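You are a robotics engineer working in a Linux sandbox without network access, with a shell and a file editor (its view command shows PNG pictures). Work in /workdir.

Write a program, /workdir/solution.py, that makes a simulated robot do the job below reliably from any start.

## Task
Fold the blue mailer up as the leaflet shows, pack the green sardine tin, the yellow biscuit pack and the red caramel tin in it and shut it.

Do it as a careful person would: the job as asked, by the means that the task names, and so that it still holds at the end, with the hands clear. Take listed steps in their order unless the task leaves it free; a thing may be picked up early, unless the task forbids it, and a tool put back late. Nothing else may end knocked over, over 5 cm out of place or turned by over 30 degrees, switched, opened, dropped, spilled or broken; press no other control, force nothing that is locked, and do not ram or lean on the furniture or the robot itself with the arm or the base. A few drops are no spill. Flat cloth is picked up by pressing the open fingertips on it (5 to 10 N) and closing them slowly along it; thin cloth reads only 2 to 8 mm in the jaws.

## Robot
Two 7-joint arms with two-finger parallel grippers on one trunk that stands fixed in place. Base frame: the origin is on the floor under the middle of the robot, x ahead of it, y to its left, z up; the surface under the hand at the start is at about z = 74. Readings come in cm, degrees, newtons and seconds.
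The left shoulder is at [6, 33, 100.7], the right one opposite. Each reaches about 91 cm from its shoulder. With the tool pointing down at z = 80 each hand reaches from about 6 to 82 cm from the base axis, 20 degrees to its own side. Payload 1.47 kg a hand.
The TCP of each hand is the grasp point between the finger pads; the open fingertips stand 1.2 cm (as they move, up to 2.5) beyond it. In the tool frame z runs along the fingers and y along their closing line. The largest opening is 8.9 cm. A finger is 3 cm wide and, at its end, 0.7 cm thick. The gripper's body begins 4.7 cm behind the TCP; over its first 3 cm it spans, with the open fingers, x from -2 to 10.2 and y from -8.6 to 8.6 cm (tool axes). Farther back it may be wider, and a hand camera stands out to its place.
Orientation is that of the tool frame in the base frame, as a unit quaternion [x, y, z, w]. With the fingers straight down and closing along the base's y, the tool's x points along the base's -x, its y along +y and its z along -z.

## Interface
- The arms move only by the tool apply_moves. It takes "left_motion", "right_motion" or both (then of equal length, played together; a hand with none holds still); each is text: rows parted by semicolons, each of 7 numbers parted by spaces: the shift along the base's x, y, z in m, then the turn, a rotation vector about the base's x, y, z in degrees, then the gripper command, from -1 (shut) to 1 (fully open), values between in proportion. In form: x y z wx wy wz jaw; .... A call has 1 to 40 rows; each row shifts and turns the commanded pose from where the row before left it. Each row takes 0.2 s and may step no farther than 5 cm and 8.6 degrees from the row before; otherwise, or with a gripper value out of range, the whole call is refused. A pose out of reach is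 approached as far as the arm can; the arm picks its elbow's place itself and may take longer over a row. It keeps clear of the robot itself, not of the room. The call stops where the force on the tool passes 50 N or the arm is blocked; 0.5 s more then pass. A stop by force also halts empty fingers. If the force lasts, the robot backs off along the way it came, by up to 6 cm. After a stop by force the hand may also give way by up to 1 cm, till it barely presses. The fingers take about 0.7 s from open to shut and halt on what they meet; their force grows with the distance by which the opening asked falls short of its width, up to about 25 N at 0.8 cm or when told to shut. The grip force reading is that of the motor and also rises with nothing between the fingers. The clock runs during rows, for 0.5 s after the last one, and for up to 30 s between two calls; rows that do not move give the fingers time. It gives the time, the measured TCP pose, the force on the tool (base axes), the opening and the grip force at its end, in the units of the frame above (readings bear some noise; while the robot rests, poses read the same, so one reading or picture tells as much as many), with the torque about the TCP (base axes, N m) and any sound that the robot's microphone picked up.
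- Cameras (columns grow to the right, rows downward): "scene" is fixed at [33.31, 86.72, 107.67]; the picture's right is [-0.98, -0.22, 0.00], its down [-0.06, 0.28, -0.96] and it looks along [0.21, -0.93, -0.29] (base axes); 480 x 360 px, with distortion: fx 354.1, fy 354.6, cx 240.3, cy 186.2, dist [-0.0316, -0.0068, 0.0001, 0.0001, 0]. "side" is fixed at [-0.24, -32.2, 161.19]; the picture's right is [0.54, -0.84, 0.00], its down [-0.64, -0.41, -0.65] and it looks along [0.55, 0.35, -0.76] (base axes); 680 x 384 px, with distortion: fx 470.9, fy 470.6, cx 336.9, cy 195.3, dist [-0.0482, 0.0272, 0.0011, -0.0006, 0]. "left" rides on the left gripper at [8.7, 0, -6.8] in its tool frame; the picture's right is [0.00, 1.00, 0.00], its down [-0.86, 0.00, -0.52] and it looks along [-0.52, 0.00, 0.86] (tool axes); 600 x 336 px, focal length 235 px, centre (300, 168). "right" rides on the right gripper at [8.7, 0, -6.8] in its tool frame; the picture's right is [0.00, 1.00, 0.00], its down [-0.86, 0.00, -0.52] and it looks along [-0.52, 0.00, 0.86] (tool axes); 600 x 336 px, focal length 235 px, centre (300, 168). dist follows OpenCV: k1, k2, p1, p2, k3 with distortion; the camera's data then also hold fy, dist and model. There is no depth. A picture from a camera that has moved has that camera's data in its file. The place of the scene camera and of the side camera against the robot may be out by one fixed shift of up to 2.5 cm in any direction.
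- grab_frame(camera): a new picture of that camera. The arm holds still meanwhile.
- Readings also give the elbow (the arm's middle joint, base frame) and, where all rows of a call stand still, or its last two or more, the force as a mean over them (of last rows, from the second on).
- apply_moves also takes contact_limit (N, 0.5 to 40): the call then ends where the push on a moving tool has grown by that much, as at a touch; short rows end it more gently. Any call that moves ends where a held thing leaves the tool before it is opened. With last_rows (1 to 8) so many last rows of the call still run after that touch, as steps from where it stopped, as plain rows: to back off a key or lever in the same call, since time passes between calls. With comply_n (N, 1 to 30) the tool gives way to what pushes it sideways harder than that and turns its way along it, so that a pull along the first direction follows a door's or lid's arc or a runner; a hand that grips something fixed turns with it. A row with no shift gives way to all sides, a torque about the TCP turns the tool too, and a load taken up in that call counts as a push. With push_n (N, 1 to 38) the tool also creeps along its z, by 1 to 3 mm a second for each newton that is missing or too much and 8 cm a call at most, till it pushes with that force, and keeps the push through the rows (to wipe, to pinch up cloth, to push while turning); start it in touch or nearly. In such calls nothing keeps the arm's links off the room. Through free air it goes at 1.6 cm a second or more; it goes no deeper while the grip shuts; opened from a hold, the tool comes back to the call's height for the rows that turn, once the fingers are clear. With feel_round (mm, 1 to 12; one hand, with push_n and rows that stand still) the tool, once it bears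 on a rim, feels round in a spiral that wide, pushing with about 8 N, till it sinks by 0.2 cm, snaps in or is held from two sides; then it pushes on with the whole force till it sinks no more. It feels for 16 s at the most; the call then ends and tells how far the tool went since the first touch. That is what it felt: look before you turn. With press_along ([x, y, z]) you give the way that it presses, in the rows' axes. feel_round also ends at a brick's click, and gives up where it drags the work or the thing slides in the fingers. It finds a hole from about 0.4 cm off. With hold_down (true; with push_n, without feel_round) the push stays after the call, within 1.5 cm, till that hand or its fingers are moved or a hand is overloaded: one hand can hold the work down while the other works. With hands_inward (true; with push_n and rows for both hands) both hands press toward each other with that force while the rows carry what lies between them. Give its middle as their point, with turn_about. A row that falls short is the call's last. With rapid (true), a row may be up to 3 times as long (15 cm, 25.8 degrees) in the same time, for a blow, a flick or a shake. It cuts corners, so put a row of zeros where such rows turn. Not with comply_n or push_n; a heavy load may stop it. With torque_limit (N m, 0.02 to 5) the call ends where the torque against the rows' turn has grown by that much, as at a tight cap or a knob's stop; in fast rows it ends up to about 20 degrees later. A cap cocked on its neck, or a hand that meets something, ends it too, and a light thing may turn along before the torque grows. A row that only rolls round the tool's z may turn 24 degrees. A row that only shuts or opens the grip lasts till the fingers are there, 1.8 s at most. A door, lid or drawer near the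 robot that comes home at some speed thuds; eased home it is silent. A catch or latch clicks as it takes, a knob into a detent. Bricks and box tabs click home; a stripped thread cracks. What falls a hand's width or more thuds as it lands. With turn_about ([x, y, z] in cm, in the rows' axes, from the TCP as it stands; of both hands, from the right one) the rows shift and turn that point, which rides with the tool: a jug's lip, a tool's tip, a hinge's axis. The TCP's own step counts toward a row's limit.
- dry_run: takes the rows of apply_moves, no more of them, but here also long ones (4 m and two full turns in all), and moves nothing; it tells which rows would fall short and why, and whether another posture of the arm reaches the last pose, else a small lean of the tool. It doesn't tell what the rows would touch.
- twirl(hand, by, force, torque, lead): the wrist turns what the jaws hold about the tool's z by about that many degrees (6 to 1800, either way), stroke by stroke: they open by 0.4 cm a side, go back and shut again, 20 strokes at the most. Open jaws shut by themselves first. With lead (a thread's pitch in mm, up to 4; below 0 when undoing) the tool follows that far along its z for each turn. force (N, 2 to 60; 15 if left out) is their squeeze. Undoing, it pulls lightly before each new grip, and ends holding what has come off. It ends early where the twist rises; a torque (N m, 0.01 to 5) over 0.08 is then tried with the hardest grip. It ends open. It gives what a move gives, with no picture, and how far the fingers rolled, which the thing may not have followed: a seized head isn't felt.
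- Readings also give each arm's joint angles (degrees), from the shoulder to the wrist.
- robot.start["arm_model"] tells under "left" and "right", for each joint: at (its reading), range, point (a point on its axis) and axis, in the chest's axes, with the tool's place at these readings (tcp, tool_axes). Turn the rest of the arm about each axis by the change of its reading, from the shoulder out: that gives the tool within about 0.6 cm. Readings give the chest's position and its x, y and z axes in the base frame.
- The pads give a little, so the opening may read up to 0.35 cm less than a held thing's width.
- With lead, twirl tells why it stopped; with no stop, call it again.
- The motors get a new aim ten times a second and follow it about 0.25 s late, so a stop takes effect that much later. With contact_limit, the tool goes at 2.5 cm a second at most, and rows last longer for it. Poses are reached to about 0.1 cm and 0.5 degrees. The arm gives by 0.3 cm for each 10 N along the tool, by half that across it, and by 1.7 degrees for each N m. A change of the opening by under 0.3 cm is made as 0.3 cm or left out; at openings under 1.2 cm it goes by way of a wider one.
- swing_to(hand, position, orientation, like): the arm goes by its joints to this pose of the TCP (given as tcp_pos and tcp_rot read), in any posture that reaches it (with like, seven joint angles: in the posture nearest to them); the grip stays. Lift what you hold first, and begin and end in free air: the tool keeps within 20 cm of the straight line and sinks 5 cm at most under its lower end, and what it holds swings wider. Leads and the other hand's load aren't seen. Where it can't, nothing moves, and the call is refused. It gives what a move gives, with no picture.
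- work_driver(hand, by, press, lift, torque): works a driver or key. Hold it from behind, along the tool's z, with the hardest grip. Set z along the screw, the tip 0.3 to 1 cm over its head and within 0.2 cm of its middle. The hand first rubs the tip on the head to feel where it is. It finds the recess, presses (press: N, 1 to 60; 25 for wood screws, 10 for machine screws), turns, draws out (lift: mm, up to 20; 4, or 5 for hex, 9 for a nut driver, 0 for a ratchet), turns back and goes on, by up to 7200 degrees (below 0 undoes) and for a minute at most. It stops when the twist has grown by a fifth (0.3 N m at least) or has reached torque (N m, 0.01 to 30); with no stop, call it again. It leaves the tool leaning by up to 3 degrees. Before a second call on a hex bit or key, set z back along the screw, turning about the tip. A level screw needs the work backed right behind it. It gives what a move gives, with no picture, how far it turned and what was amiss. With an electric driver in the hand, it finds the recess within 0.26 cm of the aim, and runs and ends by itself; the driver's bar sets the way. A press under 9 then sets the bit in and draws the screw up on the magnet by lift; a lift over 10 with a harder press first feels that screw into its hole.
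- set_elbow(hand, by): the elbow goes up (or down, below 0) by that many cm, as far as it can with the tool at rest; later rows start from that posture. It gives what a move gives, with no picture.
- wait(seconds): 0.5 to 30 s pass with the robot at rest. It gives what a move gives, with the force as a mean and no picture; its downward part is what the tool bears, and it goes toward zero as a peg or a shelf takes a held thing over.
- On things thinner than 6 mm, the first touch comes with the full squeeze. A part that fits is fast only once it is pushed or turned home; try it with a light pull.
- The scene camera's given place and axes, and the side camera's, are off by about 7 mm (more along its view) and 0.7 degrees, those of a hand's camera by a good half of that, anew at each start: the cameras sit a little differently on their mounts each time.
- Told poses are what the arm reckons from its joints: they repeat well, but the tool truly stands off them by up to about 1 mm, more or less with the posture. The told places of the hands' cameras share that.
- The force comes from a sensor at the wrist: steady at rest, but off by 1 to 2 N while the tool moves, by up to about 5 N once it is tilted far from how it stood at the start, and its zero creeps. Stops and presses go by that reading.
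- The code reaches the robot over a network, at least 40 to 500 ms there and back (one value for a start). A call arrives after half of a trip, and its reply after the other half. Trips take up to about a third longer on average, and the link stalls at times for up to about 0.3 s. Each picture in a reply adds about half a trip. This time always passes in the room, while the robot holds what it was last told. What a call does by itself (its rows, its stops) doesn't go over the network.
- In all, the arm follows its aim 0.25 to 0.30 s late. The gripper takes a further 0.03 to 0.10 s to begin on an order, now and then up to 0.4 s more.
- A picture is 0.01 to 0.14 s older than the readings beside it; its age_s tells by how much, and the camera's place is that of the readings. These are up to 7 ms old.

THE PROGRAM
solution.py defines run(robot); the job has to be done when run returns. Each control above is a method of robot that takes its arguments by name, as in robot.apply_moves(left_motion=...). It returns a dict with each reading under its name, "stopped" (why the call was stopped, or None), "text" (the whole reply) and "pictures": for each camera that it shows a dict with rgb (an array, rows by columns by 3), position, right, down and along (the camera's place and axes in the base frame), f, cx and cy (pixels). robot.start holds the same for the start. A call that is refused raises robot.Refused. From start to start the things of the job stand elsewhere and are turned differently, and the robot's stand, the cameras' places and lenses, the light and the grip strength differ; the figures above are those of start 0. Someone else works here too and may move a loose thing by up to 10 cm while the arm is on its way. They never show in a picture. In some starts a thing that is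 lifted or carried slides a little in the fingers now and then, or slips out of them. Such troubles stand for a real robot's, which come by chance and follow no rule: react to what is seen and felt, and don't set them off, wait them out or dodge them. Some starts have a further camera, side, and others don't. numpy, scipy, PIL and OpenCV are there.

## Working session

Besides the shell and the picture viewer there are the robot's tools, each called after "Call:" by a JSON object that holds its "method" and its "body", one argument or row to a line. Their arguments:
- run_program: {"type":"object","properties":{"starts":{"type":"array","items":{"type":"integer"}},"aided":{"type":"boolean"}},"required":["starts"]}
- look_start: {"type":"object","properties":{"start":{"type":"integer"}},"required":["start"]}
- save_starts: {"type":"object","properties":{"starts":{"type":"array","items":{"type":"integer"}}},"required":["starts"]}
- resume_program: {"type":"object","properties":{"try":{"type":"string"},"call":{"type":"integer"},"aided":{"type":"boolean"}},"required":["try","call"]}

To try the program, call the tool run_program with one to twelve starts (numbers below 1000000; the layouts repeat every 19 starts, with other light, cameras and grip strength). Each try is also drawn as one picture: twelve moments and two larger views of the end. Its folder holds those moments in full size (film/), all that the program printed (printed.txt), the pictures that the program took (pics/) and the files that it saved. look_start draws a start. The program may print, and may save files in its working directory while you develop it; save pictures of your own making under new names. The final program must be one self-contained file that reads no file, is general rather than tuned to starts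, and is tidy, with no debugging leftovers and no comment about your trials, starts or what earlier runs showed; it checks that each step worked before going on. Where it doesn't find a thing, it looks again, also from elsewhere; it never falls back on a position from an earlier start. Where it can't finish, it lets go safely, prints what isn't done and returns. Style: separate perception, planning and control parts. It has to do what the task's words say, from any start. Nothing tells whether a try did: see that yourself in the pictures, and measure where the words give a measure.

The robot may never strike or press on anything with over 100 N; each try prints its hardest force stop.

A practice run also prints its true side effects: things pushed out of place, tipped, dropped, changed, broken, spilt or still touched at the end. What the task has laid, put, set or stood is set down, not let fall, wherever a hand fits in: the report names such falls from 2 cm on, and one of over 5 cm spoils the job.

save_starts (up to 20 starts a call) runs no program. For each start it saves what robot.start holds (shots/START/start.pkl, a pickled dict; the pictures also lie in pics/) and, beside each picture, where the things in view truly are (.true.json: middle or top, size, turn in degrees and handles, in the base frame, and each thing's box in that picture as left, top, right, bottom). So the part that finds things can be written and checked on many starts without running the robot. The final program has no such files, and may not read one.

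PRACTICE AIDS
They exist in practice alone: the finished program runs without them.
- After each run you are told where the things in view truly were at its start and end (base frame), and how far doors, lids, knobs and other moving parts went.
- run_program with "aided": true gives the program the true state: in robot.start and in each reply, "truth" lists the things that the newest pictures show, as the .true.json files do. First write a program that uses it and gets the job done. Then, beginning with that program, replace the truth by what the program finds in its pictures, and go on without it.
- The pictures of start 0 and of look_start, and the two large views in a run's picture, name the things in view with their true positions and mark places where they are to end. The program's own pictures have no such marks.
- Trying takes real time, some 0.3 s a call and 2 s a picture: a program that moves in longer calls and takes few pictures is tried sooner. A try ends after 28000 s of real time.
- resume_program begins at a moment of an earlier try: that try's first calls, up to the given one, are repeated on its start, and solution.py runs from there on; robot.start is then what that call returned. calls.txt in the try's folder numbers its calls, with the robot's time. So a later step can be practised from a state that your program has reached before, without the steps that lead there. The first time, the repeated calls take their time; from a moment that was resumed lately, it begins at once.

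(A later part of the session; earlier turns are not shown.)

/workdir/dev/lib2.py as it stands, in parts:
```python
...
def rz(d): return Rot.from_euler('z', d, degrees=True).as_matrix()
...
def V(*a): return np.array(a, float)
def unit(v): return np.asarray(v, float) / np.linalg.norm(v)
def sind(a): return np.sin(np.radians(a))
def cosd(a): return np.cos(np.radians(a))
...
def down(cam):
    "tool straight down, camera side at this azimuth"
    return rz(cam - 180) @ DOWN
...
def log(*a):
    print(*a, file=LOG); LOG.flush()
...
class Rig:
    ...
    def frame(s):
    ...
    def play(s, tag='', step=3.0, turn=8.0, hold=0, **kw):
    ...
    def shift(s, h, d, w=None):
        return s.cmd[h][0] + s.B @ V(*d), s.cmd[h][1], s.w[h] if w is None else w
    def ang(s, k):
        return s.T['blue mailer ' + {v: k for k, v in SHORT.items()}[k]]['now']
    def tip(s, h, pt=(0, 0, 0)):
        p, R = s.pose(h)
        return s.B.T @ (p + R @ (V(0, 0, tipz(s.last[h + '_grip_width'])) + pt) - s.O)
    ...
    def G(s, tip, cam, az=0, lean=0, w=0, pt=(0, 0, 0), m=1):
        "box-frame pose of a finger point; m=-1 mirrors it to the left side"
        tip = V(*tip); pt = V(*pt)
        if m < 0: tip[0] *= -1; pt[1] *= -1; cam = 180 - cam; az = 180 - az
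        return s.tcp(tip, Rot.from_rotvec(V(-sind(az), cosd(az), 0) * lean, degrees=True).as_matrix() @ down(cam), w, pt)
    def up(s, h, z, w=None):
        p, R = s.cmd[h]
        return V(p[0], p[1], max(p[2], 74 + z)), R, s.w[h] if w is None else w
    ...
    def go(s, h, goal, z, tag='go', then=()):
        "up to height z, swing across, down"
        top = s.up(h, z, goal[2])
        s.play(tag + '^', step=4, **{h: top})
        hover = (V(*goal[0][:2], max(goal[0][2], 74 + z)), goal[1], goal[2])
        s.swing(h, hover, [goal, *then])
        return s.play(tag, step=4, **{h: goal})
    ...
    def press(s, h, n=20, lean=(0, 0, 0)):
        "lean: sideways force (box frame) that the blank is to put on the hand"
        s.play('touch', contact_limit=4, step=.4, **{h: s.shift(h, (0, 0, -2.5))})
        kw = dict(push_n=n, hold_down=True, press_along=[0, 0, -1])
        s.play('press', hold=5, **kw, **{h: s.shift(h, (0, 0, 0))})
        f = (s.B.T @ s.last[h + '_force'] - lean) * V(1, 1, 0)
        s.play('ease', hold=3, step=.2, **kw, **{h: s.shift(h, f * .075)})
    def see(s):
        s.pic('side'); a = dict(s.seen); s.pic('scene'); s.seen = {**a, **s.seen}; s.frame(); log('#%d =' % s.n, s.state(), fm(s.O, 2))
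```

View /workdir/start0/pics/000_side.png

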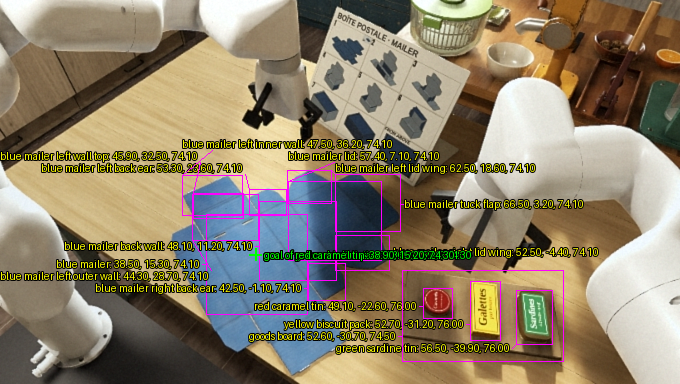

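```bash
cd /workdir && python3 -c "
import json
t=json.load(open('shots/0/pics/000_side.true.json'))
for x in (t if isinstance(t,list) else t['things']): print(json.dumps(x)[:420])
" 2>/dev/null | head -30; ls shots/0 shots/0/pics; ls runs; tail -40 solution.py; ./L
```

```text
{"name": "blue mailer", "centre": [38.5, 15.3, 74.1], "size": [21.6, 13.3, 0.3], "yaw": -113.0, "tilt": 0, "foot_top_z": [74.0, 74.3], "box": [206, 214, 307, 314]}
{"name": "green sardine tin", "centre": [56.5, -39.9, 76.0], "size": [10.2, 5.6, 2.0], "yaw": 23.0, "tilt": 0, "foot_top_z": [75.0, 77.0], "box": [516, 290, 552, 344]}
{"name": "blue mailer inside", "top": [38.9, 15.2, 74.3], "size": [17.2, 10.6], "yaw": -113.0}
{"name": "yellow biscuit pack", "centre": [52.7, -31.2, 76.0], "size": [11.0, 5.0, 2.0], "yaw": 23.0, "tilt": 0, "foot_top_z": [75.0, 77.0], "box": [470, 281, 500, 340]}
{"name": "red caramel tin", "centre": [49.1, -22.6, 76.0], "size": [5.5, 5.5, 2.0], "yaw": 23.0, "tilt": 0, "foot_top_z": [75.0, 77.0], "box": [423, 288, 452, 318]}
{"name": "blue mailer left lid wing", "centre": [62.5, 18.6, 74.1], "handles": [[64.9, 20.8, 74.1]], "moves": "turns", "axis": [0.92, -0.4, 0.0], "pivot": [61.1, 16.1, 74.1], "now": 0.0, "shut_open": [90.0, 0.0], "box": [287, 170, 331, 203]}
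{"name": "blue mailer left back ear", "centre": [53.3, 23.6, 74.1], "handles": [[53.9, 26.0, 74.1]], "moves": "turns", "axis": [0.92, -0.4, 0.0], "pivot": [52.3, 20.8, 74.1], "now": 0.0, "shut_open": [90.0, 0.0], "box": [249, 189, 286, 215]}
{"name": "blue mailer lid", "centre": [57.4, 7.1, 74.1], "moves": "turns", "axis": [-0.4, -0.92, 0.0], "pivot": [51.5, 9.7, 74.1], "now": 0.0, "shut_open": [90.0, 0.0], "box": [288, 181, 381, 260]}
{"name": "blue mailer back wall", "centre": [48.1, 11.2, 74.1], "moves": "turns", "axis": [-0.4, -0.92, 0.0], "pivot": [44.6, 12.7, 74.1], "now": -0.0, "shut_open": [90.0, 0.0], "box": [259, 201, 336, 280]}
{"name": "blue mailer left outer wall", "centre": [44.3, 28.7, 74.1], "moves": "turns", "axis": [0.92, -0.4, 0.0], "pivot": [42.8, 25.3, 74.1], "now": 0.0, "shut_open": [90.0, 0.0], "box": [192, 194, 258, 240]}
{"name": "goods board", "centre": [52.6, -30.7, 74.5], "size": [15.0, 30.0, 1.0], "yaw": 23.0, "tilt": 0, "foot_top_z": [74.0, 75.0], "box": [402, 270, 563, 361]}
{"name": "blue mailer tuck flap", "centre": [66.5, 3.2, 74.1], "handles": [[68.9, 2.2, 74.1]], "moves": "turns", "axis": [-0.4, -0.92, 0.0], "pivot": [63.4, 4.5, 74.1], "now": -0.0, "shut_open": [90.0, 0.0], "box": [335, 174, 400, 231]}
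{"name": "blue mailer left wall top", "centre": [45.9, 32.5, 74.1], "moves": "turns", "axis": [0.92, -0.4, 0.0], "pivot": [45.8, 32.2, 74.1], "now": 0.0, "shut_open": [90.0, 0.0], "box": [193, 193, 243, 218]}
{"name": "blue mailer left inner wall", "centre": [47.5, 36.2, 74.1], "handles": [[48.7, 38.9, 74.1]], "moves": "turns", "axis": [0.92, -0.4, 0.0], "pivot": [46.1, 32.8, 74.1], "now": 0.0, "shut_open": [90.0, 0.0], "box": [182, 175, 242, 215]}
{"name": "blue mailer right lid wing", "centre": [52.5, -4.4, 74.1], "handles": [[52.5, -7.6, 74.1]], "moves": "turns", "axis": [-0.92, 0.4, 0.0], "pivot": [53.4, -1.7, 74.1], "now": 0.0, "shut_open": [90.0, 0.0], "box": [335, 235, 389, 270]}
{"name": "blue mailer right back ear", "centre": [42.5, -1.1, 74.1], "handles": [[41.2, -3.2, 74.1]], "moves": "turns", "axis": [-0.92, 0.4, 0.0], "pivot": [43.9, 1.5, 74.1], "now": 0.0, "shut_open": [90.0, 0.0], "box": [308, 263, 345, 300]}
shots/0:
pics
start.pkl

shots/0/pics:
000_left.json
000_left.png
000_left.true.json
000_right.json
000_right.png
000_right.true.json
000_scene.json
000_scene.png
000_scene.true.json
000_side.json
000_side.png
000_side.true.json
002_start0
003_start13
004_start13
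005_start13
006_start7
007_start7
008_start7
009_start7
010_start7
011_start7
012_start7
013_start7
014_start13
015_start13
016_start13
017_start7
018_start13
019_start13
020_start13
021_start6
022_start10
023_start10
024_start7
025_start7
    g.play('B', left=[edge(th, L - .25 - .012 * th, 0) for th in (1, 2, 3, 5, 7, 9, 12, 15)])
    g.play('B', left=[edge(th, L - .25 - .012 * th, 0) for th in range(18, 46, 3)])
    g.play('B', left=[edge(th, L - .8 - (th - 45) * .04, 0) for th in range(50, 91, 5)])
    def at(th, r, lean=0):
        d, z = hinge_pt(th, r, .15)
        return g.G((X, 6.65 + d, z), 270, 90, lean, pt=pt)
    g.play('B', left=[at(th, 24.5) for th in range(95, 126, 5)])
    g.play('slide', step=2, left=[at(123, 22, 30), at(122, 6.3, 30)])
    g.play('B', step=1, left=[at(th, 6.3, 30) for th in range(126, top + 1, 6)])
    g.robot.wait(seconds=4); g.n += 1
    g.play('Bhold', left=g.shift('left', (0, 0, 0)))
    g.play('Bback', step=2, left=[at(122, 6.3, 30), at(120, 25, 30)] + [at(th, 25) for th in range(110, 55, -10)])
def main(robot):
    g = Rig(robot, 5); h = 'right'; w = 8.87; X = 8
    g.play('ease', hold=3, step=.2, push_n=25, hold_down=True, press_along=[0, 0, -1], left=g.shift('left', (0, -.55, 0)))
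    g.see()
    def P(x, th, r, lean, roll, yaw, up=0, dz=0):
        "pad point x (tool), 'up' above its lower edge, on the wall's edge at angle th"
        R = rz(yaw) @ rx(lean) @ ry(roll) @ down(180)
        return g.tcp((X - x, -6.65 - r * cosd(th), .15 + r * sind(th) + z0 + dz), R, w, V(x, -w / 2, -.15 - up))
    z0 = 0
    g.go(h, P(0, 0, 8.3, 3, 0, 0, dz=1.2), 10)
    for name, yaw in (('level', 0), ('yaw', -6)):
        z0 = 0; g.frame()
        g.play(name, right=P(0, 0, 8.3, 3, 0, yaw, dz=.6))
        g.play('touch', contact_limit=3, step=.3, right=g.shift(h, (0, 0, -2.5)))
        z0 = g.tip(h, V(0, -w / 2, -.15))[2] - .15; log(z0)
        r = 6.95
        g.play('load', step=.25, hold=1, right=P(1.5 if yaw else 0, 0, r, 3, 0, yaw))
        if yaw:
            g.play('roll', right=[P(1.5, k * 2.4, r, 3, k * 6, yaw) for k in (1, 2, 3, 4)])
            g.play('lean', right=[P(1.5, 9.6 + k, r, 3 + 7 * k, 24, yaw + 2 * k) for k in (1, 2, 3)])
        else:
            g.play('lift', right=[P(0, 3, r, 3, 0, 0), P(0, 6, r, 3, 0, 0), P(0, 9, r, 3, 0, 0)])
            g.play('wait', right=g.shift(h, (0, 0, 0)), hold=10)
            g.play('wait', right=g.shift(h, (0, 0, 0)), hold=10)
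        if g.ang('F') > 4 and yaw:
            g.play('arc', right=[P(1.5, th, r, 24, 24, 0) for th in range(16, 41, 4)])
        if g.ang('F') > 15: break
        g.play('back', right=g.shift(h, (0, -2, .5)))
#6 ease t=18 l:(-6.0,1.4,1.1) e(-.01,.40,.01) f(1.5,-2.3,25.5) | box=(53.8,21.2,74.1) y-96 t0 
#8 = (53.84,21.24,74.00)
#10 swing[52, 31, 2, 96, -4, 51, -28] t=25 r:(8.0,-10.6,8.9) e(.05,-.05,.07) f(.2,-.2,.1) l:f(1,-2,26) | 
#11 go t=26 r:(8.0,-10.5,1.5) e(.01,.00,.11) f(-.4,.2,.6) l:f(1,-3,26) | 
#12 level t=27 r:(8.0,-10.5,.9) e(.03,-.04,.08) f(-.1,.3,.3) l:f(1,-2,26) | 
#13 touch t=29 r:(8.0,-10.5,.1) e(.04,-.01,1.79) f(.4,-.1,.4) l:f(1,-2,26) | ["stopped in row 5 (right hand): TOUCH"]
-0.10907660103821967
#14 load t=32 r:(7.9,-9.6,.1) e(-.10,-.44,-.07) f(2.3,-6.4,1.9) l:f(1,-2,25) | box=(53.9,21.2,74.1) y-96 t0 
#15 lift t=33 r:(8.0,-9.5,.9) e(-.02,-.39,-.27) f(.7,-4.5,-1.6) l:f(1,-1,25) | F=7 
#16 wait t=36 r:(8.0,-9.4,1.0) e(-.01,-.35,-.20) f(.5,-4.1,-1.3) l:f(1,-1,25) | F=7 
#17 wait t=39 r:(8.0,-9.4,1.0) e(-.01,-.34,-.20) f(.8,-3.8,-1.2) l:f(1,-1,25) | F=7 
#18 back t=41 r:(8.0,-11.1,1.7) e(.00,.02,-.01) f(-.1,.1,.0) l:f(1,-1,25) | 
#19 yaw t=42 r:(8.5,-10.5,.8) e(.00,.01,-.06) f(-.3,.1,.1) l:f(1,-1,25) | 
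#20 touch t=44 r:(8.5,-10.5,.1) e(.01,-.01,1.80) f(.4,.0,.3) l:f(1,-1,25) | ["stopped in row 4 (right hand): TOUCH"]
-0.10295495439729904
#21 load t=46 r:(8.4,-9.8,.1) e(-.07,-.42,-.03) f(2.1,-6.3,1.9) l:f(1,-1,25) | 
#22 roll t=48 r:(8.2,-9.5,.7) e(-.12,-.27,.02) f(.0,-4.0,1.5) l:f(1,-0,24) | F=1 box=(54.0,21.2,74.1) y-96 t0 
#23 lean t=50 r:(7.8,-9.6,2.5) e(.01,-.51,-.24) f(1.7,-6.8,-.3) l:f(1,-2,27) | F=2 box=(54.3,21.3,74.1) y-95 t0 
#24 back t=51 r:(7.7,-11.0,3.2) e(-.07,.03,-.03) f(-.3,-.2,.3) l:f(1,-1,25) | F=1 
```

```bash
cd /workdir && ls pics dev; cat dev/show.py; cat dev/topdown.py | head -60
```

```text
dev:
kin.py
lib0.py
lib1.py
lib2.py
rect.py
show.py
steps.py
topdown.py

pics:
a.png
all_scene.png
all_side.png
blank1.png
blank2.png
leaf1.png
leaf2.png
import sys,glob,cv2,numpy as np
# show.py run scale cols names...
import os
if os.path.exists('/workdir/pics/a.png'): os.remove('/workdir/pics/a.png')
run=sorted(glob.glob('/workdir/runs/*'))[-1] if sys.argv[1]=='-' else glob.glob('/workdir/runs/%03d_*'%int(sys.argv[1]))[0]
sc=float(sys.argv[2]); cols=int(sys.argv[3]); ims=[]
names=sys.argv[4:]
fs=[]
if not names: fs=sorted(glob.glob(run+'/p[0-9]*.png'))
for n in names:
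    fs+=sorted(glob.glob(run+'/p%03d_*.png'%int(n))) if n.isdigit() else sorted(glob.glob(run+'/'+n))
for f in fs:
    im=cv2.imread(f); im=cv2.resize(im,None,fx=sc,fy=sc,interpolation=cv2.INTER_CUBIC if sc>1 else cv2.INTER_AREA)
    cv2.putText(im,f.split('/')[-1][:-4],(5,20),0,.6,(0,0,255),2); ims.append(im)
H=max(i.shape[0] for i in ims);W=max(i.shape[1] for i in ims)
ims=[cv2.copyMakeBorder(i,0,H-i.shape[0],0,W-i.shape[1],0) for i in ims]
while len(ims)%cols: ims.append(ims[0]*0)
cv2.imwrite('/workdir/pics/a.png',np.vstack([np.hstack(ims[i:i+cols]) for i in range(0,len(ims),cols)]))
import pickle,numpy as np,cv2
def proj(c,P):
    d=P-np.array(c['position']); z=d@np.array(c['along']); x=d@np.array(c['right'])/z; y=d@np.array(c['down'])/z
    r2=x*x+y*y
    k=c.get('dist',[0]*5); s=1+k[0]*r2+k[1]*r2*r2
    u=c['f']*x*s+c['cx']; v=c.get('fy',c['f'])*y*s+c['cy']
    bad=(z<1)|(r2>2.2); u[bad]=-9; v[bad]=-9
    return u.astype('f4'),v.astype('f4')
S=3; xs=np.arange(110,5,-1/S); ys=np.arange(75,-55,-1/S)
X,Y=np.meshgrid(xs,ys,indexing='ij'); P=np.dstack([X,Y,X*0+74])
ims=[]
for s in range(19):
    st=pickle.load(open(f'shots/{s}/start.pkl','rb')); out=np.zeros(P.shape,'u1')
    for cam in ('side','scene'):
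        c=st['pictures'][cam]; u,v=proj(c,P)
        im=cv2.remap(c['rgb'],u,v,cv2.INTER_LINEAR); ok=(u>0)&(v>0)&(u<c['rgb'].shape[1]-1)&(v<c['rgb'].shape[0]-1)
        out[ok]=im[ok]
    out=out[...,::-1].copy()
    for x in range(20,110,20): cv2.line(out,(0,int((110-x)*S)),(out.shape[1],int((110-x)*S)),(255,255,255),1); cv2.putText(out,str(x),(0,int((110-x)*S)),0,.4,(0,255,255))
    for y in range(-40,75,20): cv2.line(out,(int((75-y)*S),0),(int((75-y)*S),out.shape[0]),(255,255,255) if y else (0,0,255),1)
    cv2.putText(out,str(s),(25,20),0,.7,(0,0,255),2); ims.append(out)
ims.append(ims[0]*0)
cv2.imwrite('pics/a.png',np.vstack([np.hstack(ims[i:i+5]) for i in range(0,20,5)]))
```

View /workdir/pics/leaf2.png

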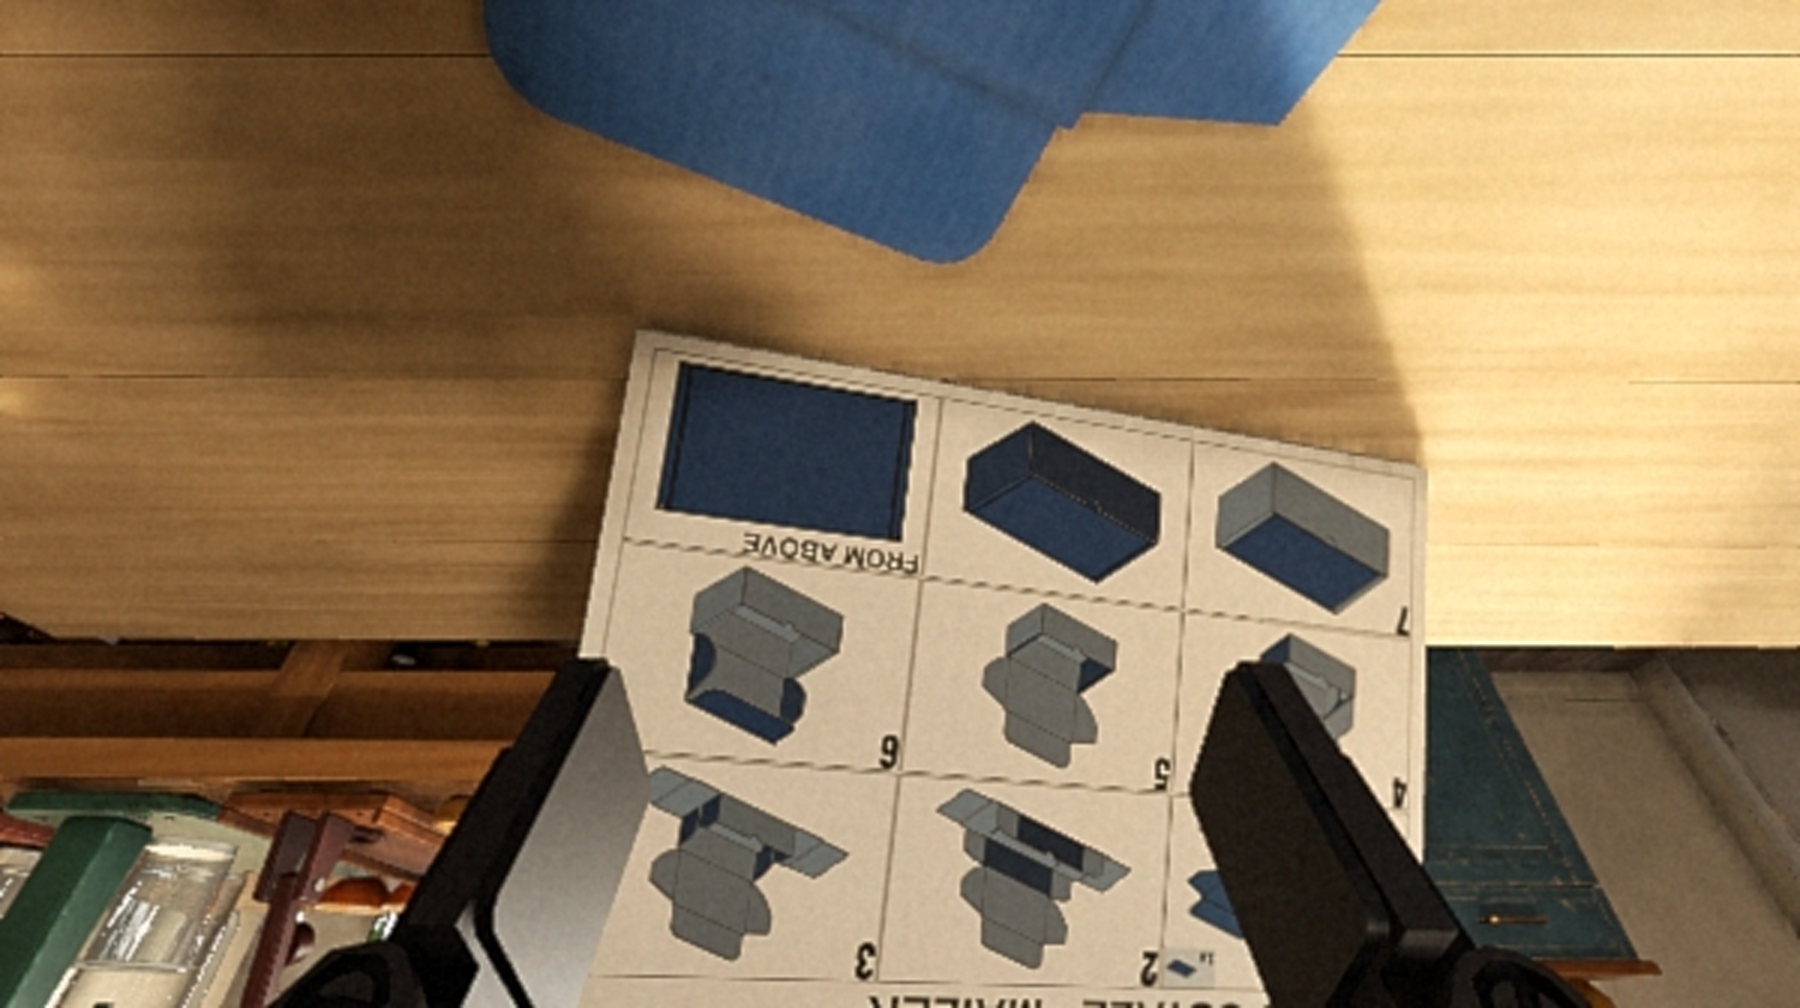

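View /workdir/pics/blank2.png

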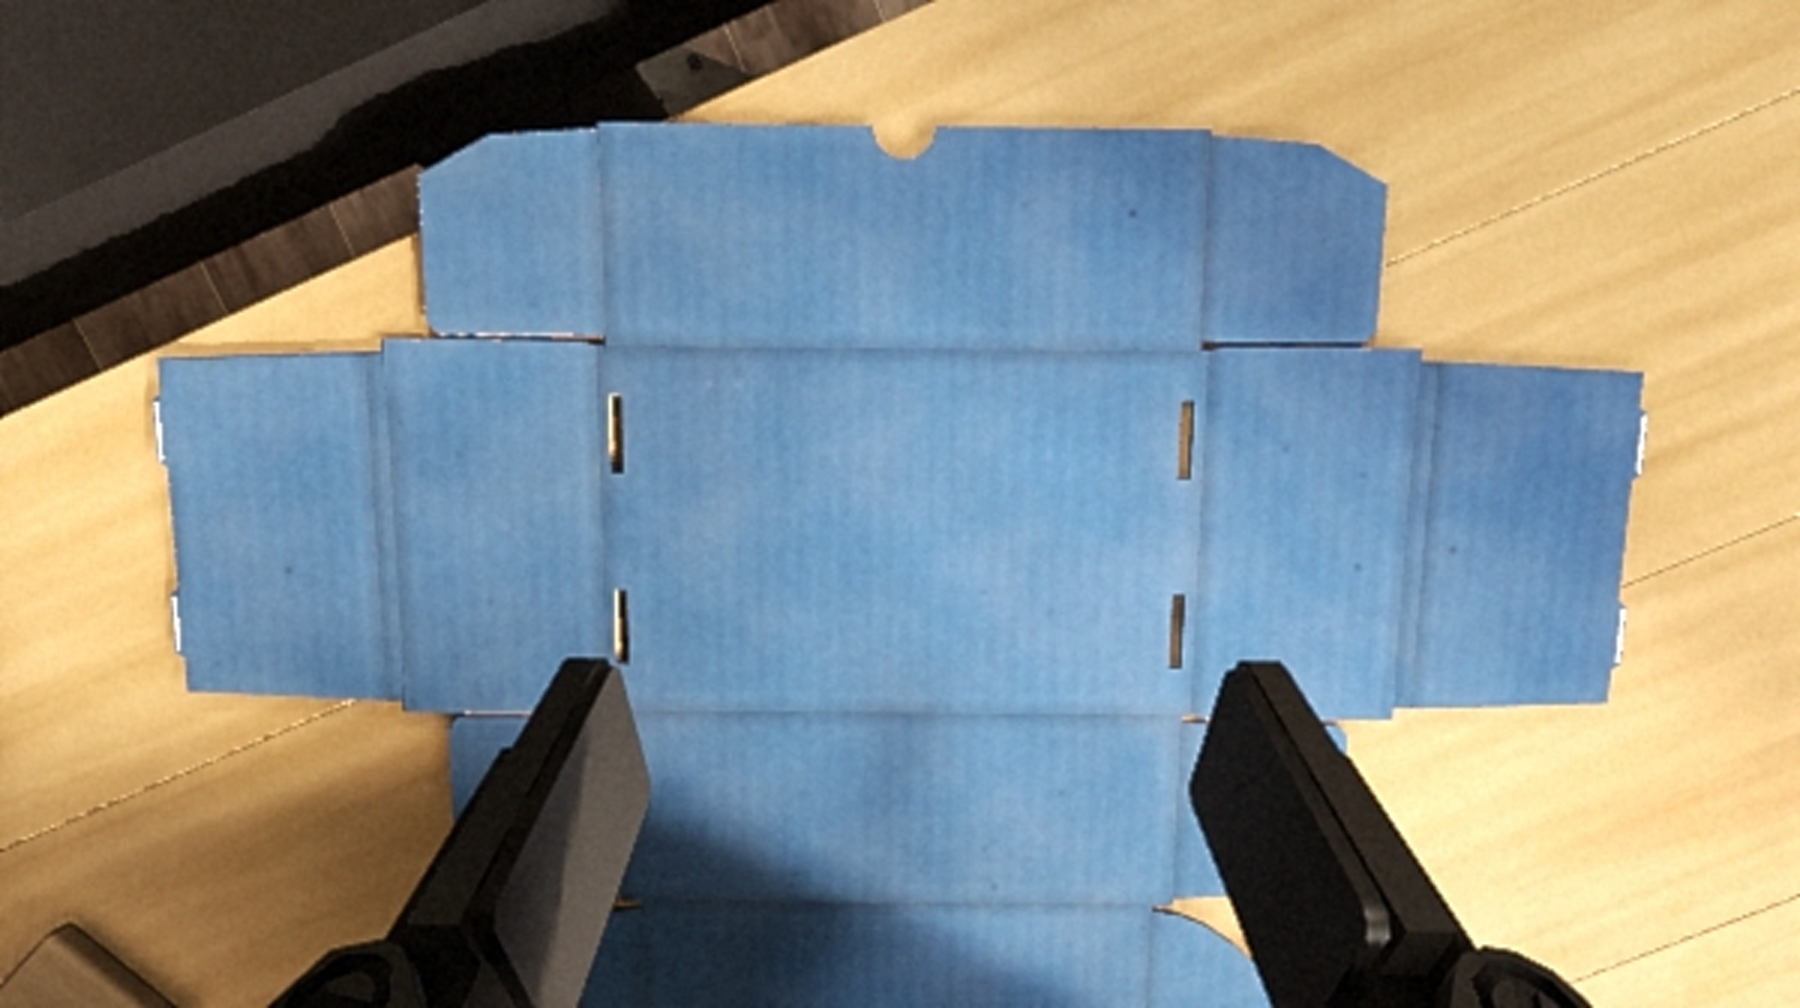

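```bash
cd /workdir && cat > dev/steps.py <<'E'

def yaw_of(g): return np.degrees(np.arctan2(g.B[1, 0], g.B[0, 0]))
def swivel(g, by):
    "left finger pushes the left panel's edge"
    sg = np.sign(by); h = 'left'
    start = V(-23.3, sg * 8.0, 0); pivot = V(14.5, 6, 0)
    g.go(h, g.G(start + V(0, 0, 1.2), 0), 6)
    g.play('touch', contact_limit=3, step=.3, left=g.shift(h, (0, 0, -2.5)))
    z = g.tip(h)[2] + .03
    c = V(-23.3, sg * 6.85, z)
    g.play('swivel', step=1, left=[g.G(c, 0)] + [g.G(pivot + rz(a) @ (c - pivot), a) for a in np.linspace(0, by, 8)[1:]])
    g.play('up', left=g.up(h, 8))

def drag(g, h, x, y):
    d = V(x, y, 74) - g.O
    g.go(h, g.G((0, 4, 1.5), 0), 6)
    g.play('touch', contact_limit=4, step=.4, **{h: g.shift(h, (0, 0, -2.5))})
    p, R = g.cmd[h]
    g.play('drag', push_n=14, press_along=[0, 0, -1], step=.7, **{h: [(p, R, 0)] * 3 + [(p + d + unit(d) * .6, R, 0)]})
    g.play('up', **{h: g.up(h, 10)})

def hinge_pt(theta, r, off):
    "outward distance from the hinge and height of a point r along a panel and off behind its mid-plane"
    return r * cosd(theta) + off * sind(theta), .15 + r * sind(theta) - off * cosd(theta)

def pry(g, h, edge, az, cam, r, top, push, w=8.87, gap=.6, lean=3, parts=1, z=10):
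    "pad against the panel's edge at 'edge' (X,Y); az: outward direction; r: distance to the hinge"
    out = V(cosd(az), sind(az), 0); e = V(*edge, 0)
    pt = V(0, w / 2 * np.sign(down(cam)[:, 1] @ out), 0)
    g.go(h, g.G(e + gap * out + V(0, 0, .8), cam, az, lean, w, pt), z, 'go^')
    g.play('touch', contact_limit=3, step=.3, **{h: g.shift(h, (0, 0, -2))})
    g.play('load', step=.25, hold=1, **{h: g.shift(h, -(gap + push / 14) * out)})
    p, R = g.cmd[h]
    def arc(th): return p + g.B @ ((r - push / 14) * (cosd(th) - 1) * out + V(0, 0, (r - push / 14) * sind(th) + .15 * min(1, th / 6))), R, w
    for ths in np.array_split(np.arange(2, top + 1, 2), parts):
        g.play('pry', **{h: [arc(th) for th in ths]})
    g.play('wait', hold=10, **{h: arc(top)})
    g.play('off', **{h: g.shift(h, out * 1.2 + V(0, 0, .5))})
E
./X <<'E'
def main(robot):
    g = Rig(robot, 5)
    g.play('up^', left=g.up('left', 5))
    g.see()
    g.go('left', g.G((-1, 0, 1.5), 90, 180, 35), 8); g.press('left', 25)
    g.see()
    pry(g, 'right', (8.5, -14.15), 270, 180, 7.5, 40, 9, parts=3)
    g.see()
    pry(g, 'right', (12.4, 13.8), 90, 0, 7.15, 36, 9, gap=.3, parts=3)
    g.see()
E
```

```text
(no output)
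```

Call:
{"method": "resume_program", "body": {
  "try": "008_start7",
  "call": 5,
  "aided": true
}}

```text
start 7: the program ran to its end; ended at 79 s after 35 calls; force stops 0; side effects: gift mailer is still touched; picture: runs/026_start7/film.png
truly, at the start (base frame, cm): blue mailer middle [53.8, 21.2, 74.1], turned -96.0 degrees; green sardine tin middle [47.0, -22.1, 76.0], turned -68.0 degrees; blue mailer inside top [54.2, 21.2, 74.3], turned -96.0 degrees; yellow biscuit pack middle [55.8, -18.5, 76.0], turned -68.0 degrees; red caramel tin middle [64.4, -15.0, 76.0], turned -68.0 degrees; blue mailer front wall middle [43.5, 22.4, 74.1], turned to 0.0 degrees (shut 90.0, open 0.0); blue mailer right front ear middle [42.2, 8.9, 74.1], turned to -0.0 degrees (shut 90.0, open 0.0); goods board middle [56.2, -18.3, 74.5], turned -68.0 degrees; blue mailer right outer wall middle [52.3, 6.7, 74.1], turned to 0.0 degrees (shut 90.0, open 0.0); blue mailer right wall top middle [51.8, 2.7, 74.1], turned to 0.0 degrees (shut 90.0, open 0.0); blue mailer right inner wall middle [51.4, -1.3, 74.1], turned to 0.0 degrees (shut 90.0, open 0.0); blue mailer left front ear middle [45.1, 35.8, 74.1], turned to -0.0 degrees (shut 90.0, open 0.0); blue mailer back wall middle [64.2, 20.1, 74.1], turned to -0.0 degrees (shut 90.0, open 0.0); blue mailer right back ear middle [62.6, 6.7, 74.1], turned to 0.0 degrees (shut 90.0, open 0.0); blue mailer left outer wall middle [55.4, 35.8, 74.1], turned to 0.0 degrees (shut 90.0, open 0.0); blue mailer left wall top middle [55.8, 39.8, 74.1], turned to 0.0 degrees (shut 90.0, open 0.0)
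truly, at the end (base frame, cm): blue mailer middle [53.9, 21.3, 74.1], turned -96.0 degrees; green sardine tin middle [47.0, -22.1, 76.0], turned -68.0 degrees; blue mailer inside top [54.3, 21.2, 74.3], turned -96.0 degrees; yellow biscuit pack middle [55.8, -18.5, 76.0], turned -68.0 degrees; red caramel tin middle [64.4, -15.0, 76.0], turned -68.0 degrees; blue mailer right back ear middle [62.8, 6.8, 74.1], turned to 0.0 degrees (shut 90.0, open 0.0); blue mailer right outer wall middle [52.4, 6.7, 74.2], turned to 0.0 degrees (shut 90.0, open 0.0); blue mailer back wall middle [64.3, 20.2, 74.1], turned to -0.0 degrees (shut 90.0, open 0.0); blue mailer front wall middle [43.6, 22.3, 74.2], turned to 0.2 degrees (shut 90.0, open 0.0); blue mailer left outer wall middle [55.4, 35.8, 74.2], turned to 0.0 degrees (shut 90.0, open 0.0); blue mailer right wall top middle [52.0, 2.7, 74.2], turned to -0.0 degrees (shut 90.0, open 0.0); blue mailer right lid wing middle [73.2, 6.7, 74.1], turned to -0.0 degrees (shut 90.0, open 0.0); blue mailer right inner wall middle [51.6, -1.3, 74.2], turned to -0.0 degrees (shut 90.0, open 0.0); blue mailer left back ear middle [65.5, 33.6, 74.2], turned to 0.0 degrees (shut 90.0, open 0.0); blue mailer left front ear middle [45.1, 35.8, 74.2], turned to -0.0 degrees (shut 90.0, open 0.0); blue mailer left wall top middle [55.9, 39.8, 74.2], turned to -0.0 degrees (shut 90.0, open 0.0)
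truly, parts that move: blue mailer front wall turns from 90 (shut) to 0 (open) degrees: 0 at the start, 0 to 11.6 on the way, 0.2 at the end; blue mailer right front ear turns from 90 (shut) to 0 (open) degrees: -0 at the start, -0 to -0 on the way, -0 at the end; blue mailer right outer wall turns from 90 (shut) to 0 (open) degrees: 0 at the start, 0 to 0 on the way, 0 at the end; blue mailer right wall top turns from 90 (shut) to 0 (open) degrees: 0 at the start, 0 to 0 on the way, -0 at the end; blue mailer right inner wall turns from 90 (shut) to 0 (open) degrees: 0 at the start, 0 to 0 on the way, -0 at the end; blue mailer left front ear turns from 90 (shut) to 0 (open) degrees: -0 at the start, -0 to -0 on the way, -0 at the end; blue mailer back wall turns from 90 (shut) to 0 (open) degrees: -0 at the start, -0 to -0 on the way, -0 at the end; blue mailer right back ear turns from 90 (shut) to 0 (open) degrees: 0 at the start, 0 to 0 on the way, 0 at the end
```

```bash
cd /workdir && ./L
```

```text
#8 = box=(53.8,21.2,74.1) y-96 t0 (53.82,21.24,74.00)
#10 swing[-4, 21, 2, 119, 43, 55, -39] t=23 l:(-1.0,.1,6.0) e(-.05,.10,.03) f(-.1,-.2,-.5) | 
#11 go t=24 l:(-1.1,.1,1.5) e(-.08,.06,.00) f(-.1,-.2,-.4) | 
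#12 touch t=26 l:(-1.1,.1,.6) e(-.07,.08,1.54) f(-.4,-.3,.7) | ["stopped in row 5 (left hand): TOUCH"]
#13 press t=28 l:(-1.1,.1,.4) e(-.03,.05,-.15) f(-1.0,-8.8,24.3) | box=(53.9,21.2,74.1) y-96 t0 
#14 ease t=30 l:(-1.1,.1,.4) e(.01,.10,.73) f(1.2,.1,25.1) | 
#16 = (53.88,21.24,74.00)
#18 swing[52, 31, 1, 97, -4, 51, -28] t=37 r:(8.5,-10.4,8.8) e(-.02,-.04,-.01) f(.4,.3,.2) l:f(1,-0,25) | 
#20 touch t=41 r:(8.6,-10.2,.1) e(.06,.08,1.11) f(-.2,.1,.5) l:f(1,0,25) | ["stopped in row 5 (right hand): TOUCH"]
#21 load t=44 r:(8.4,-9.6,.1) e(-.12,-.60,-.08) f(1.6,-8.0,2.3) l:f(1,0,25) | 
#22 pry t=46 r:(8.5,-9.4,1.6) e(-.11,-.57,-.38) f(.0,-6.7,-1.8) l:f(1,2,24) | F=12 box=(53.9,21.3,74.1) y-96 t0 
#23 pry t=49 r:(8.5,-8.3,3.4) e(-.03,-.11,-.09) f(.0,.0,.0) l:f(1,2,24) | 
#24 pry t=51 r:(8.5,-7.5,4.7) e(-.03,-.06,-.04) f(-.1,-.3,.3) l:f(1,2,24) | 
#25 wait t=54 r:(8.5,-7.5,4.6) e(-.03,-.08,-.06) f(-.1,-.2,.2) l:f(1,2,24) | 
#26 off t=55 r:(8.6,-8.7,5.2) e(.01,-.07,-.03) f(.1,-.1,-.1) l:f(1,2,24) | 
#28 = (53.94,21.26,74.00)
#30 swing[36, 60, -2, 46, 4, 76, 130] t=62 r:(12.4,9.7,8.7) e(-.00,.03,-.05) f(.0,-.2,.7) l:f(1,2,24) | 
#32 touch t=65 r:(12.4,9.7,.4) e(-.03,.01,1.33) f(-.1,-.3,.6) l:f(1,2,24) | ["stopped in row 4 (right hand): TOUCH"]
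#33 load t=67 r:(12.4,8.7,.4) e(-.00,-.02,.05) f(-.2,-.1,.3) l:f(1,2,24) | 
#34 pry t=69 r:(12.4,8.6,1.8) e(.00,-.01,-.04) f(-.2,-.1,.3) l:f(1,2,24) | 
#35 pry t=71 r:(12.4,8.1,3.1) e(.01,-.04,-.03) f(.4,-.2,-.3) l:f(1,2,24) | 
#36 pry t=74 r:(12.4,7.5,4.3) e(.06,-.01,-.05) f(.0,.0,.3) l:f(1,2,24) | 
#37 wait t=77 r:(12.4,7.5,4.3) e(.06,.02,-.04) f(.1,-.1,.3) l:f(1,2,24) | 
#38 off t=78 r:(12.5,8.7,4.8) e(.08,-.02,-.01) f(.1,-.4,.3) l:f(1,1,25) | 
#40 = (53.90,21.26,74.00)
```

```bash
cd /workdir && ./X <<'E'
def main(robot):
    g = Rig(robot, 14); h = 'right'
    g.see()
    def attempt(push, lean, ths, X=6.5, w=8.87, rot=0):
        g.frame(); out = V(0, -1, 0); r = 7.5; gap = .7
        pt = V(0, -w / 2, 0)
        goal = g.G(V(X, -14.15 - gap, .8), 180, 270, lean, w, pt)
        if g.n < 18: g.go(h, goal, 10, 'go^')
        else: g.play('go^', right=goal)
        g.play('touch^', contact_limit=3, step=.3, **{h: g.shift(h, (0, 0, -2))})
        z0 = g.tip(h, pt)[2]
        def at(th): return g.G(V(X, -6.65 - (r - push / 14) * cosd(th), z0 - .03 + (r - push / 14) * sind(th) + .15 * min(1, th / 6)), 180, 270, lean - rot * th, w, pt)
        s = ''
        for th in [0] + ths:
            g.play('^', step=.3, hold=1, right=at(th))
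            f = -g.B.T @ g.last[h + '_force']; a = g.ang('F'); t = g.tip(h, pt)
            s += ' %d:F%.1f A%.1f N%.1f u%.2f' % (th, a, f[1] * cosd(a) - f[2] * sind(a), f[1] * sind(a) + f[2] * cosd(a), (t[2] - z0) * cosd(a) + (t[1] + 6.65) * sind(a))
            if f[1] < 1: break
        g.play('off^', **{h: g.shift(h, out * 2 + V(0, 0, .5))})
        log(push, lean, rot, s, '->', g.ang('F'))
        return g.ang('F') > 5
    for a in ((6, 3, [4, 8, 11, 14, 17, 20, 24, 28]), (13, 3, [4, 8, 11, 14, 17, 20, 24, 28]), (13, 3, [4, 8, 11, 14, 17, 20, 24, 28]), (9, 3, [4, 8, 11, 14, 17, 20, 24, 28])):
        if attempt(*a): break
E
```

```text
(no output)
```

Call:
{"method": "resume_program", "body": {
  "try": "026_start7",
  "call": 14,
  "aided": true
}}

```text
start 7: the program ran to its end; ended at 68 s after 23 calls; force stops 0; side effects: gift mailer is still touched; picture: runs/027_start7/film.png
truly, at the start (base frame, cm): blue mailer middle [53.8, 21.2, 74.1], turned -96.0 degrees; green sardine tin middle [47.0, -22.1, 76.0], turned -68.0 degrees; blue mailer inside top [54.2, 21.2, 74.3], turned -96.0 degrees; yellow biscuit pack middle [55.8, -18.5, 76.0], turned -68.0 degrees; red caramel tin middle [64.4, -15.0, 76.0], turned -68.0 degrees; blue mailer front wall middle [43.5, 22.4, 74.1], turned to 0.0 degrees (shut 90.0, open 0.0); blue mailer right front ear middle [42.2, 8.9, 74.1], turned to -0.0 degrees (shut 90.0, open 0.0); goods board middle [56.2, -18.3, 74.5], turned -68.0 degrees; blue mailer right outer wall middle [52.3, 6.7, 74.1], turned to 0.0 degrees (shut 90.0, open 0.0); blue mailer right wall top middle [51.8, 2.7, 74.1], turned to 0.0 degrees (shut 90.0, open 0.0); blue mailer right inner wall middle [51.4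, -1.3, 74.1], turned to 0.0 degrees (shut 90.0, open 0.0); blue mailer left front ear middle [45.1, 35.8, 74.1], turned to -0.0 degrees (shut 90.0, open 0.0); blue mailer back wall middle [64.2, 20.1, 74.1], turned to -0.0 degrees (shut 90.0, open 0.0); blue mailer right back ear middle [62.6, 6.7, 74.1], turned to 0.0 degrees (shut 90.0, open 0.0); blue mailer left outer wall middle [55.4, 35.8, 74.1], turned to 0.0 degrees (shut 90.0, open 0.0); blue mailer left wall top middle [55.8, 39.8, 74.1], turned to 0.0 degrees (shut 90.0, open 0.0)
truly, at the end (base frame, cm): blue mailer middle [54.0, 21.3, 74.1], turned -96.0 degrees; green sardine tin middle [47.0, -22.1, 76.0], turned -68.0 degrees; blue mailer inside top [54.4, 21.3, 74.3], turned -96.0 degrees; yellow biscuit pack middle [55.8, -18.5, 76.0], turned -68.0 degrees; red caramel tin middle [64.4, -15.0, 76.0], turned -68.0 degrees; blue mailer front wall middle [43.7, 22.3, 74.5], turned to 5.5 degrees (shut 90.0, open 0.0); blue mailer right front ear middle [42.5, 8.9, 74.5], turned to 0.0 degrees (shut 90.0, open 0.0); blue mailer back wall middle [64.4, 20.3, 74.2], turned to 0.0 degrees (shut 90.0, open 0.0); blue mailer left outer wall middle [55.5, 35.8, 74.2], turned to 0.0 degrees (shut 90.0, open 0.0); blue mailer right outer wall middle [52.6, 6.8, 74.2], turned to 0.0 degrees (shut 90.0, open 0.0); blue mailer left front ear middle [45.2, 35.8, 74.5], turned to 0.0 degrees (shut 90.0, open 0.0); blue mailer left back ear middle [65.6, 33.7, 74.2], turned to 0.0 degrees (shut 90.0, open 0.0); blue mailer left wall top middle [55.9, 39.9, 74.2], turned to -0.0 degrees (shut 90.0, open 0.0); blue mailer right wall top middle [52.2, 2.7, 74.2], turned to -0.0 degrees (shut 90.0, open 0.0); blue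 mailer right back ear middle [62.9, 6.9, 74.2], turned to 0.0 degrees (shut 90.0, open 0.0); blue mailer right inner wall middle [51.8, -1.3, 74.2], turned to -0.0 degrees (shut 90.0, open 0.0)
truly, parts that move: blue mailer front wall turns from 90 (shut) to 0 (open) degrees: 0 at the start, 0 to 23.3 on the way, 5.5 at the end; blue mailer right front ear turns from 90 (shut) to 0 (open) degrees: -0 at the start, -0 to -0 on the way, 0 at the end; blue mailer right outer wall turns from 90 (shut) to 0 (open) degrees: 0 at the start, 0 to 0 on the way, 0 at the end; blue mailer right wall top turns from 90 (shut) to 0 (open) degrees: 0 at the start, 0 to 0 on the way, -0 at the end; blue mailer right inner wall turns from 90 (shut) to 0 (open) degrees: 0 at the start, 0 to 0 on the way, -0 at the end; blue mailer left front ear turns from 90 (shut) to 0 (open) degrees: -0 at the start, -0 to -0 on the way, 0 at the end; blue mailer back wall turns from 90 (shut) to 0 (open) degrees: -0 at the start, -0 to -0 on the way, 0 at the end; blue mailer right back ear turns from 90 (shut) to 0 (open) degrees: 0 at the start, 0 to 0 on the way, 0 at the end
```

```bash
cd /workdir && ./L 400 | grep -v touch
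```

```text
#16 = box=(53.9,21.2,74.1) y-96 t0 (53.88,21.24,74.00)
#18 swing[52, 34, 2, 92, -5, 53, -27] t=37 r:(6.5,-10.4,8.9) e(.03,-.03,.08) f(.2,.2,.4) l:f(1,0,25) | 
6 3 0 0:F0.0 A4.7 N-2.3 u-0.01 4:F2.5 A4.4 N0.6 u0.00 8:F6.5 A4.1 N2.1 u-0.01 11:F0.0 A0.1 N-0.2 u1.51 -> 0.0
13 3 0 0:F0.1 A10.8 N-4.6 u-0.01 4:F1.9 A8.5 N0.9 u0.03 8:F6.1 A7.9 N1.7 u0.04 11:F8.4 A8.4 N2.4 u0.03 14:F10.5 A9.0 N2.9 u0.05 17:F13.2 A8.9 N3.1 u0.07 20:F15.6 A8.6 N3.8 u0.08 24:F18.9 A9.1 N3.8 u0.11 28:F23.3 A9.4 N3.9 u0.12 -> 5.5
```

```bash
cd /workdir && python3 - <<'E'
import re
s=open('dev/steps.py').read()
s=s[:s.index('def pry(')]
s+='''
def pry(g, h, edge, az, cam, hinge_az, r, top, give, w=8.87, gap=.7, lean=3, z=10, lift=.3, parts=1, shorten=0):
    "pad against the panel's edge at 'edge' (X,Y); az: outward normal of the edge; r: distance to the hinge"
    out = V(cosd(az), sind(az), 0); e = V(*edge, 0); rad = V(cosd(hinge_az), sind(hinge_az), 0)
    pt = V(0, w / 2 * np.sign(down(cam)[:, 1] @ out), 0)
    g.go(h, g.G(e + gap * out + V(0, 0, .8), cam, az, lean, w, pt), z, 'go^')
    g.play('touch', contact_limit=3, step=.3, **{h: g.shift(h, (0, 0, -2))})
    z0 = g.tip(h, pt)[2]
    def arc(th):
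        turn = Rot.from_rotvec(np.cross(rad, V(0, 0, 1)) * th, degrees=True)
        return g.G(e - r * rad + turn.apply((r - shorten * min(1, th / 18) ** 2) * rad - give * out) + V(0, 0, z0 - .03 + lift * min(1, th / 6)), cam, az, lean, w, pt)
    g.play('load^', step=.3, hold=1, **{h: arc(0)})
    for ths in np.array_split(np.linspace(0, top, 13)[1:], parts):
        g.play('pry', **{h: [arc(th) for th in ths]})
    g.play('off', **{h: g.shift(h, out * (give + 1.5) + V(0, 0, .3))})
    return z0

def fold_front(g, hold=4):
    h = 'right'; X = 6.5
    z0 = pry(g, h, (X, -14.15), 270, 180, 270, 7.5, 36, 1.25)
    def edge(th, over, r, w, lean=20):
        d, z = hinge_pt(th, r, .15)
        return g.G((X, -6.65 - d, z), 180, 270, lean, w, (0, -w / 2, -over))
    def pinch(th, w=0):
        d, z = hinge_pt(th, 4.8, 0)
        return g.G((X, -6.65 - d, z), 180, 270, 90 - th, w)
    g.play('under^', right=[g.G((X, -15.3, 3), 180, 270, 20, 5, (0, -2.5, 0)), g.G((X, -15.2, .45), 180, 270, 20, 5, (0, -2.5, 0))])
    g.play('sweep', step=1, right=[edge(th, .6 + (th - 8) / 32, 7.15, 5 - (th - 8) / 25) for th in range(8, 71, 5)])
    g.play('grip', step=.5, hold=2, right=[pinch(70, 1.5), pinch(70)])
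    g.play('free^', left=g.up('left', 14))
    g.play('over', right=[pinch(th) for th in range(75, 131, 5)])
    g.robot.wait(seconds=hold); g.n += 1
    g.play('back^', right=[pinch(th) for th in range(125, 79, -5)])
    g.play('open', hold=3, right=pinch(80, 4))
    return pinch
'''
open('dev/steps.py','w').write(s)
E
./X <<'E'
def main(robot):
    g = Rig(robot, 14); h = 'right'
    g.see()
    pinch = fold_front(g, .5)
    for hold, top in ((5, 130), (30, 130), (1, 130), (1, 138)):
        g.play('grip^', hold=2, right=pinch(80))
        g.play('over', right=[pinch(th) for th in np.linspace(80, top, 11)[1:]])
        g.robot.wait(seconds=hold); g.n += 1
        g.play('back^', right=[pinch(th) for th in np.linspace(top, 80, 11)[1:]])
        g.play('open', hold=3, right=pinch(80, 5))
    g.robot.wait(seconds=30); g.n += 1
    g.play('up', right=g.up(h, 14))
    g.see()
E
```

```text
(no output)
```

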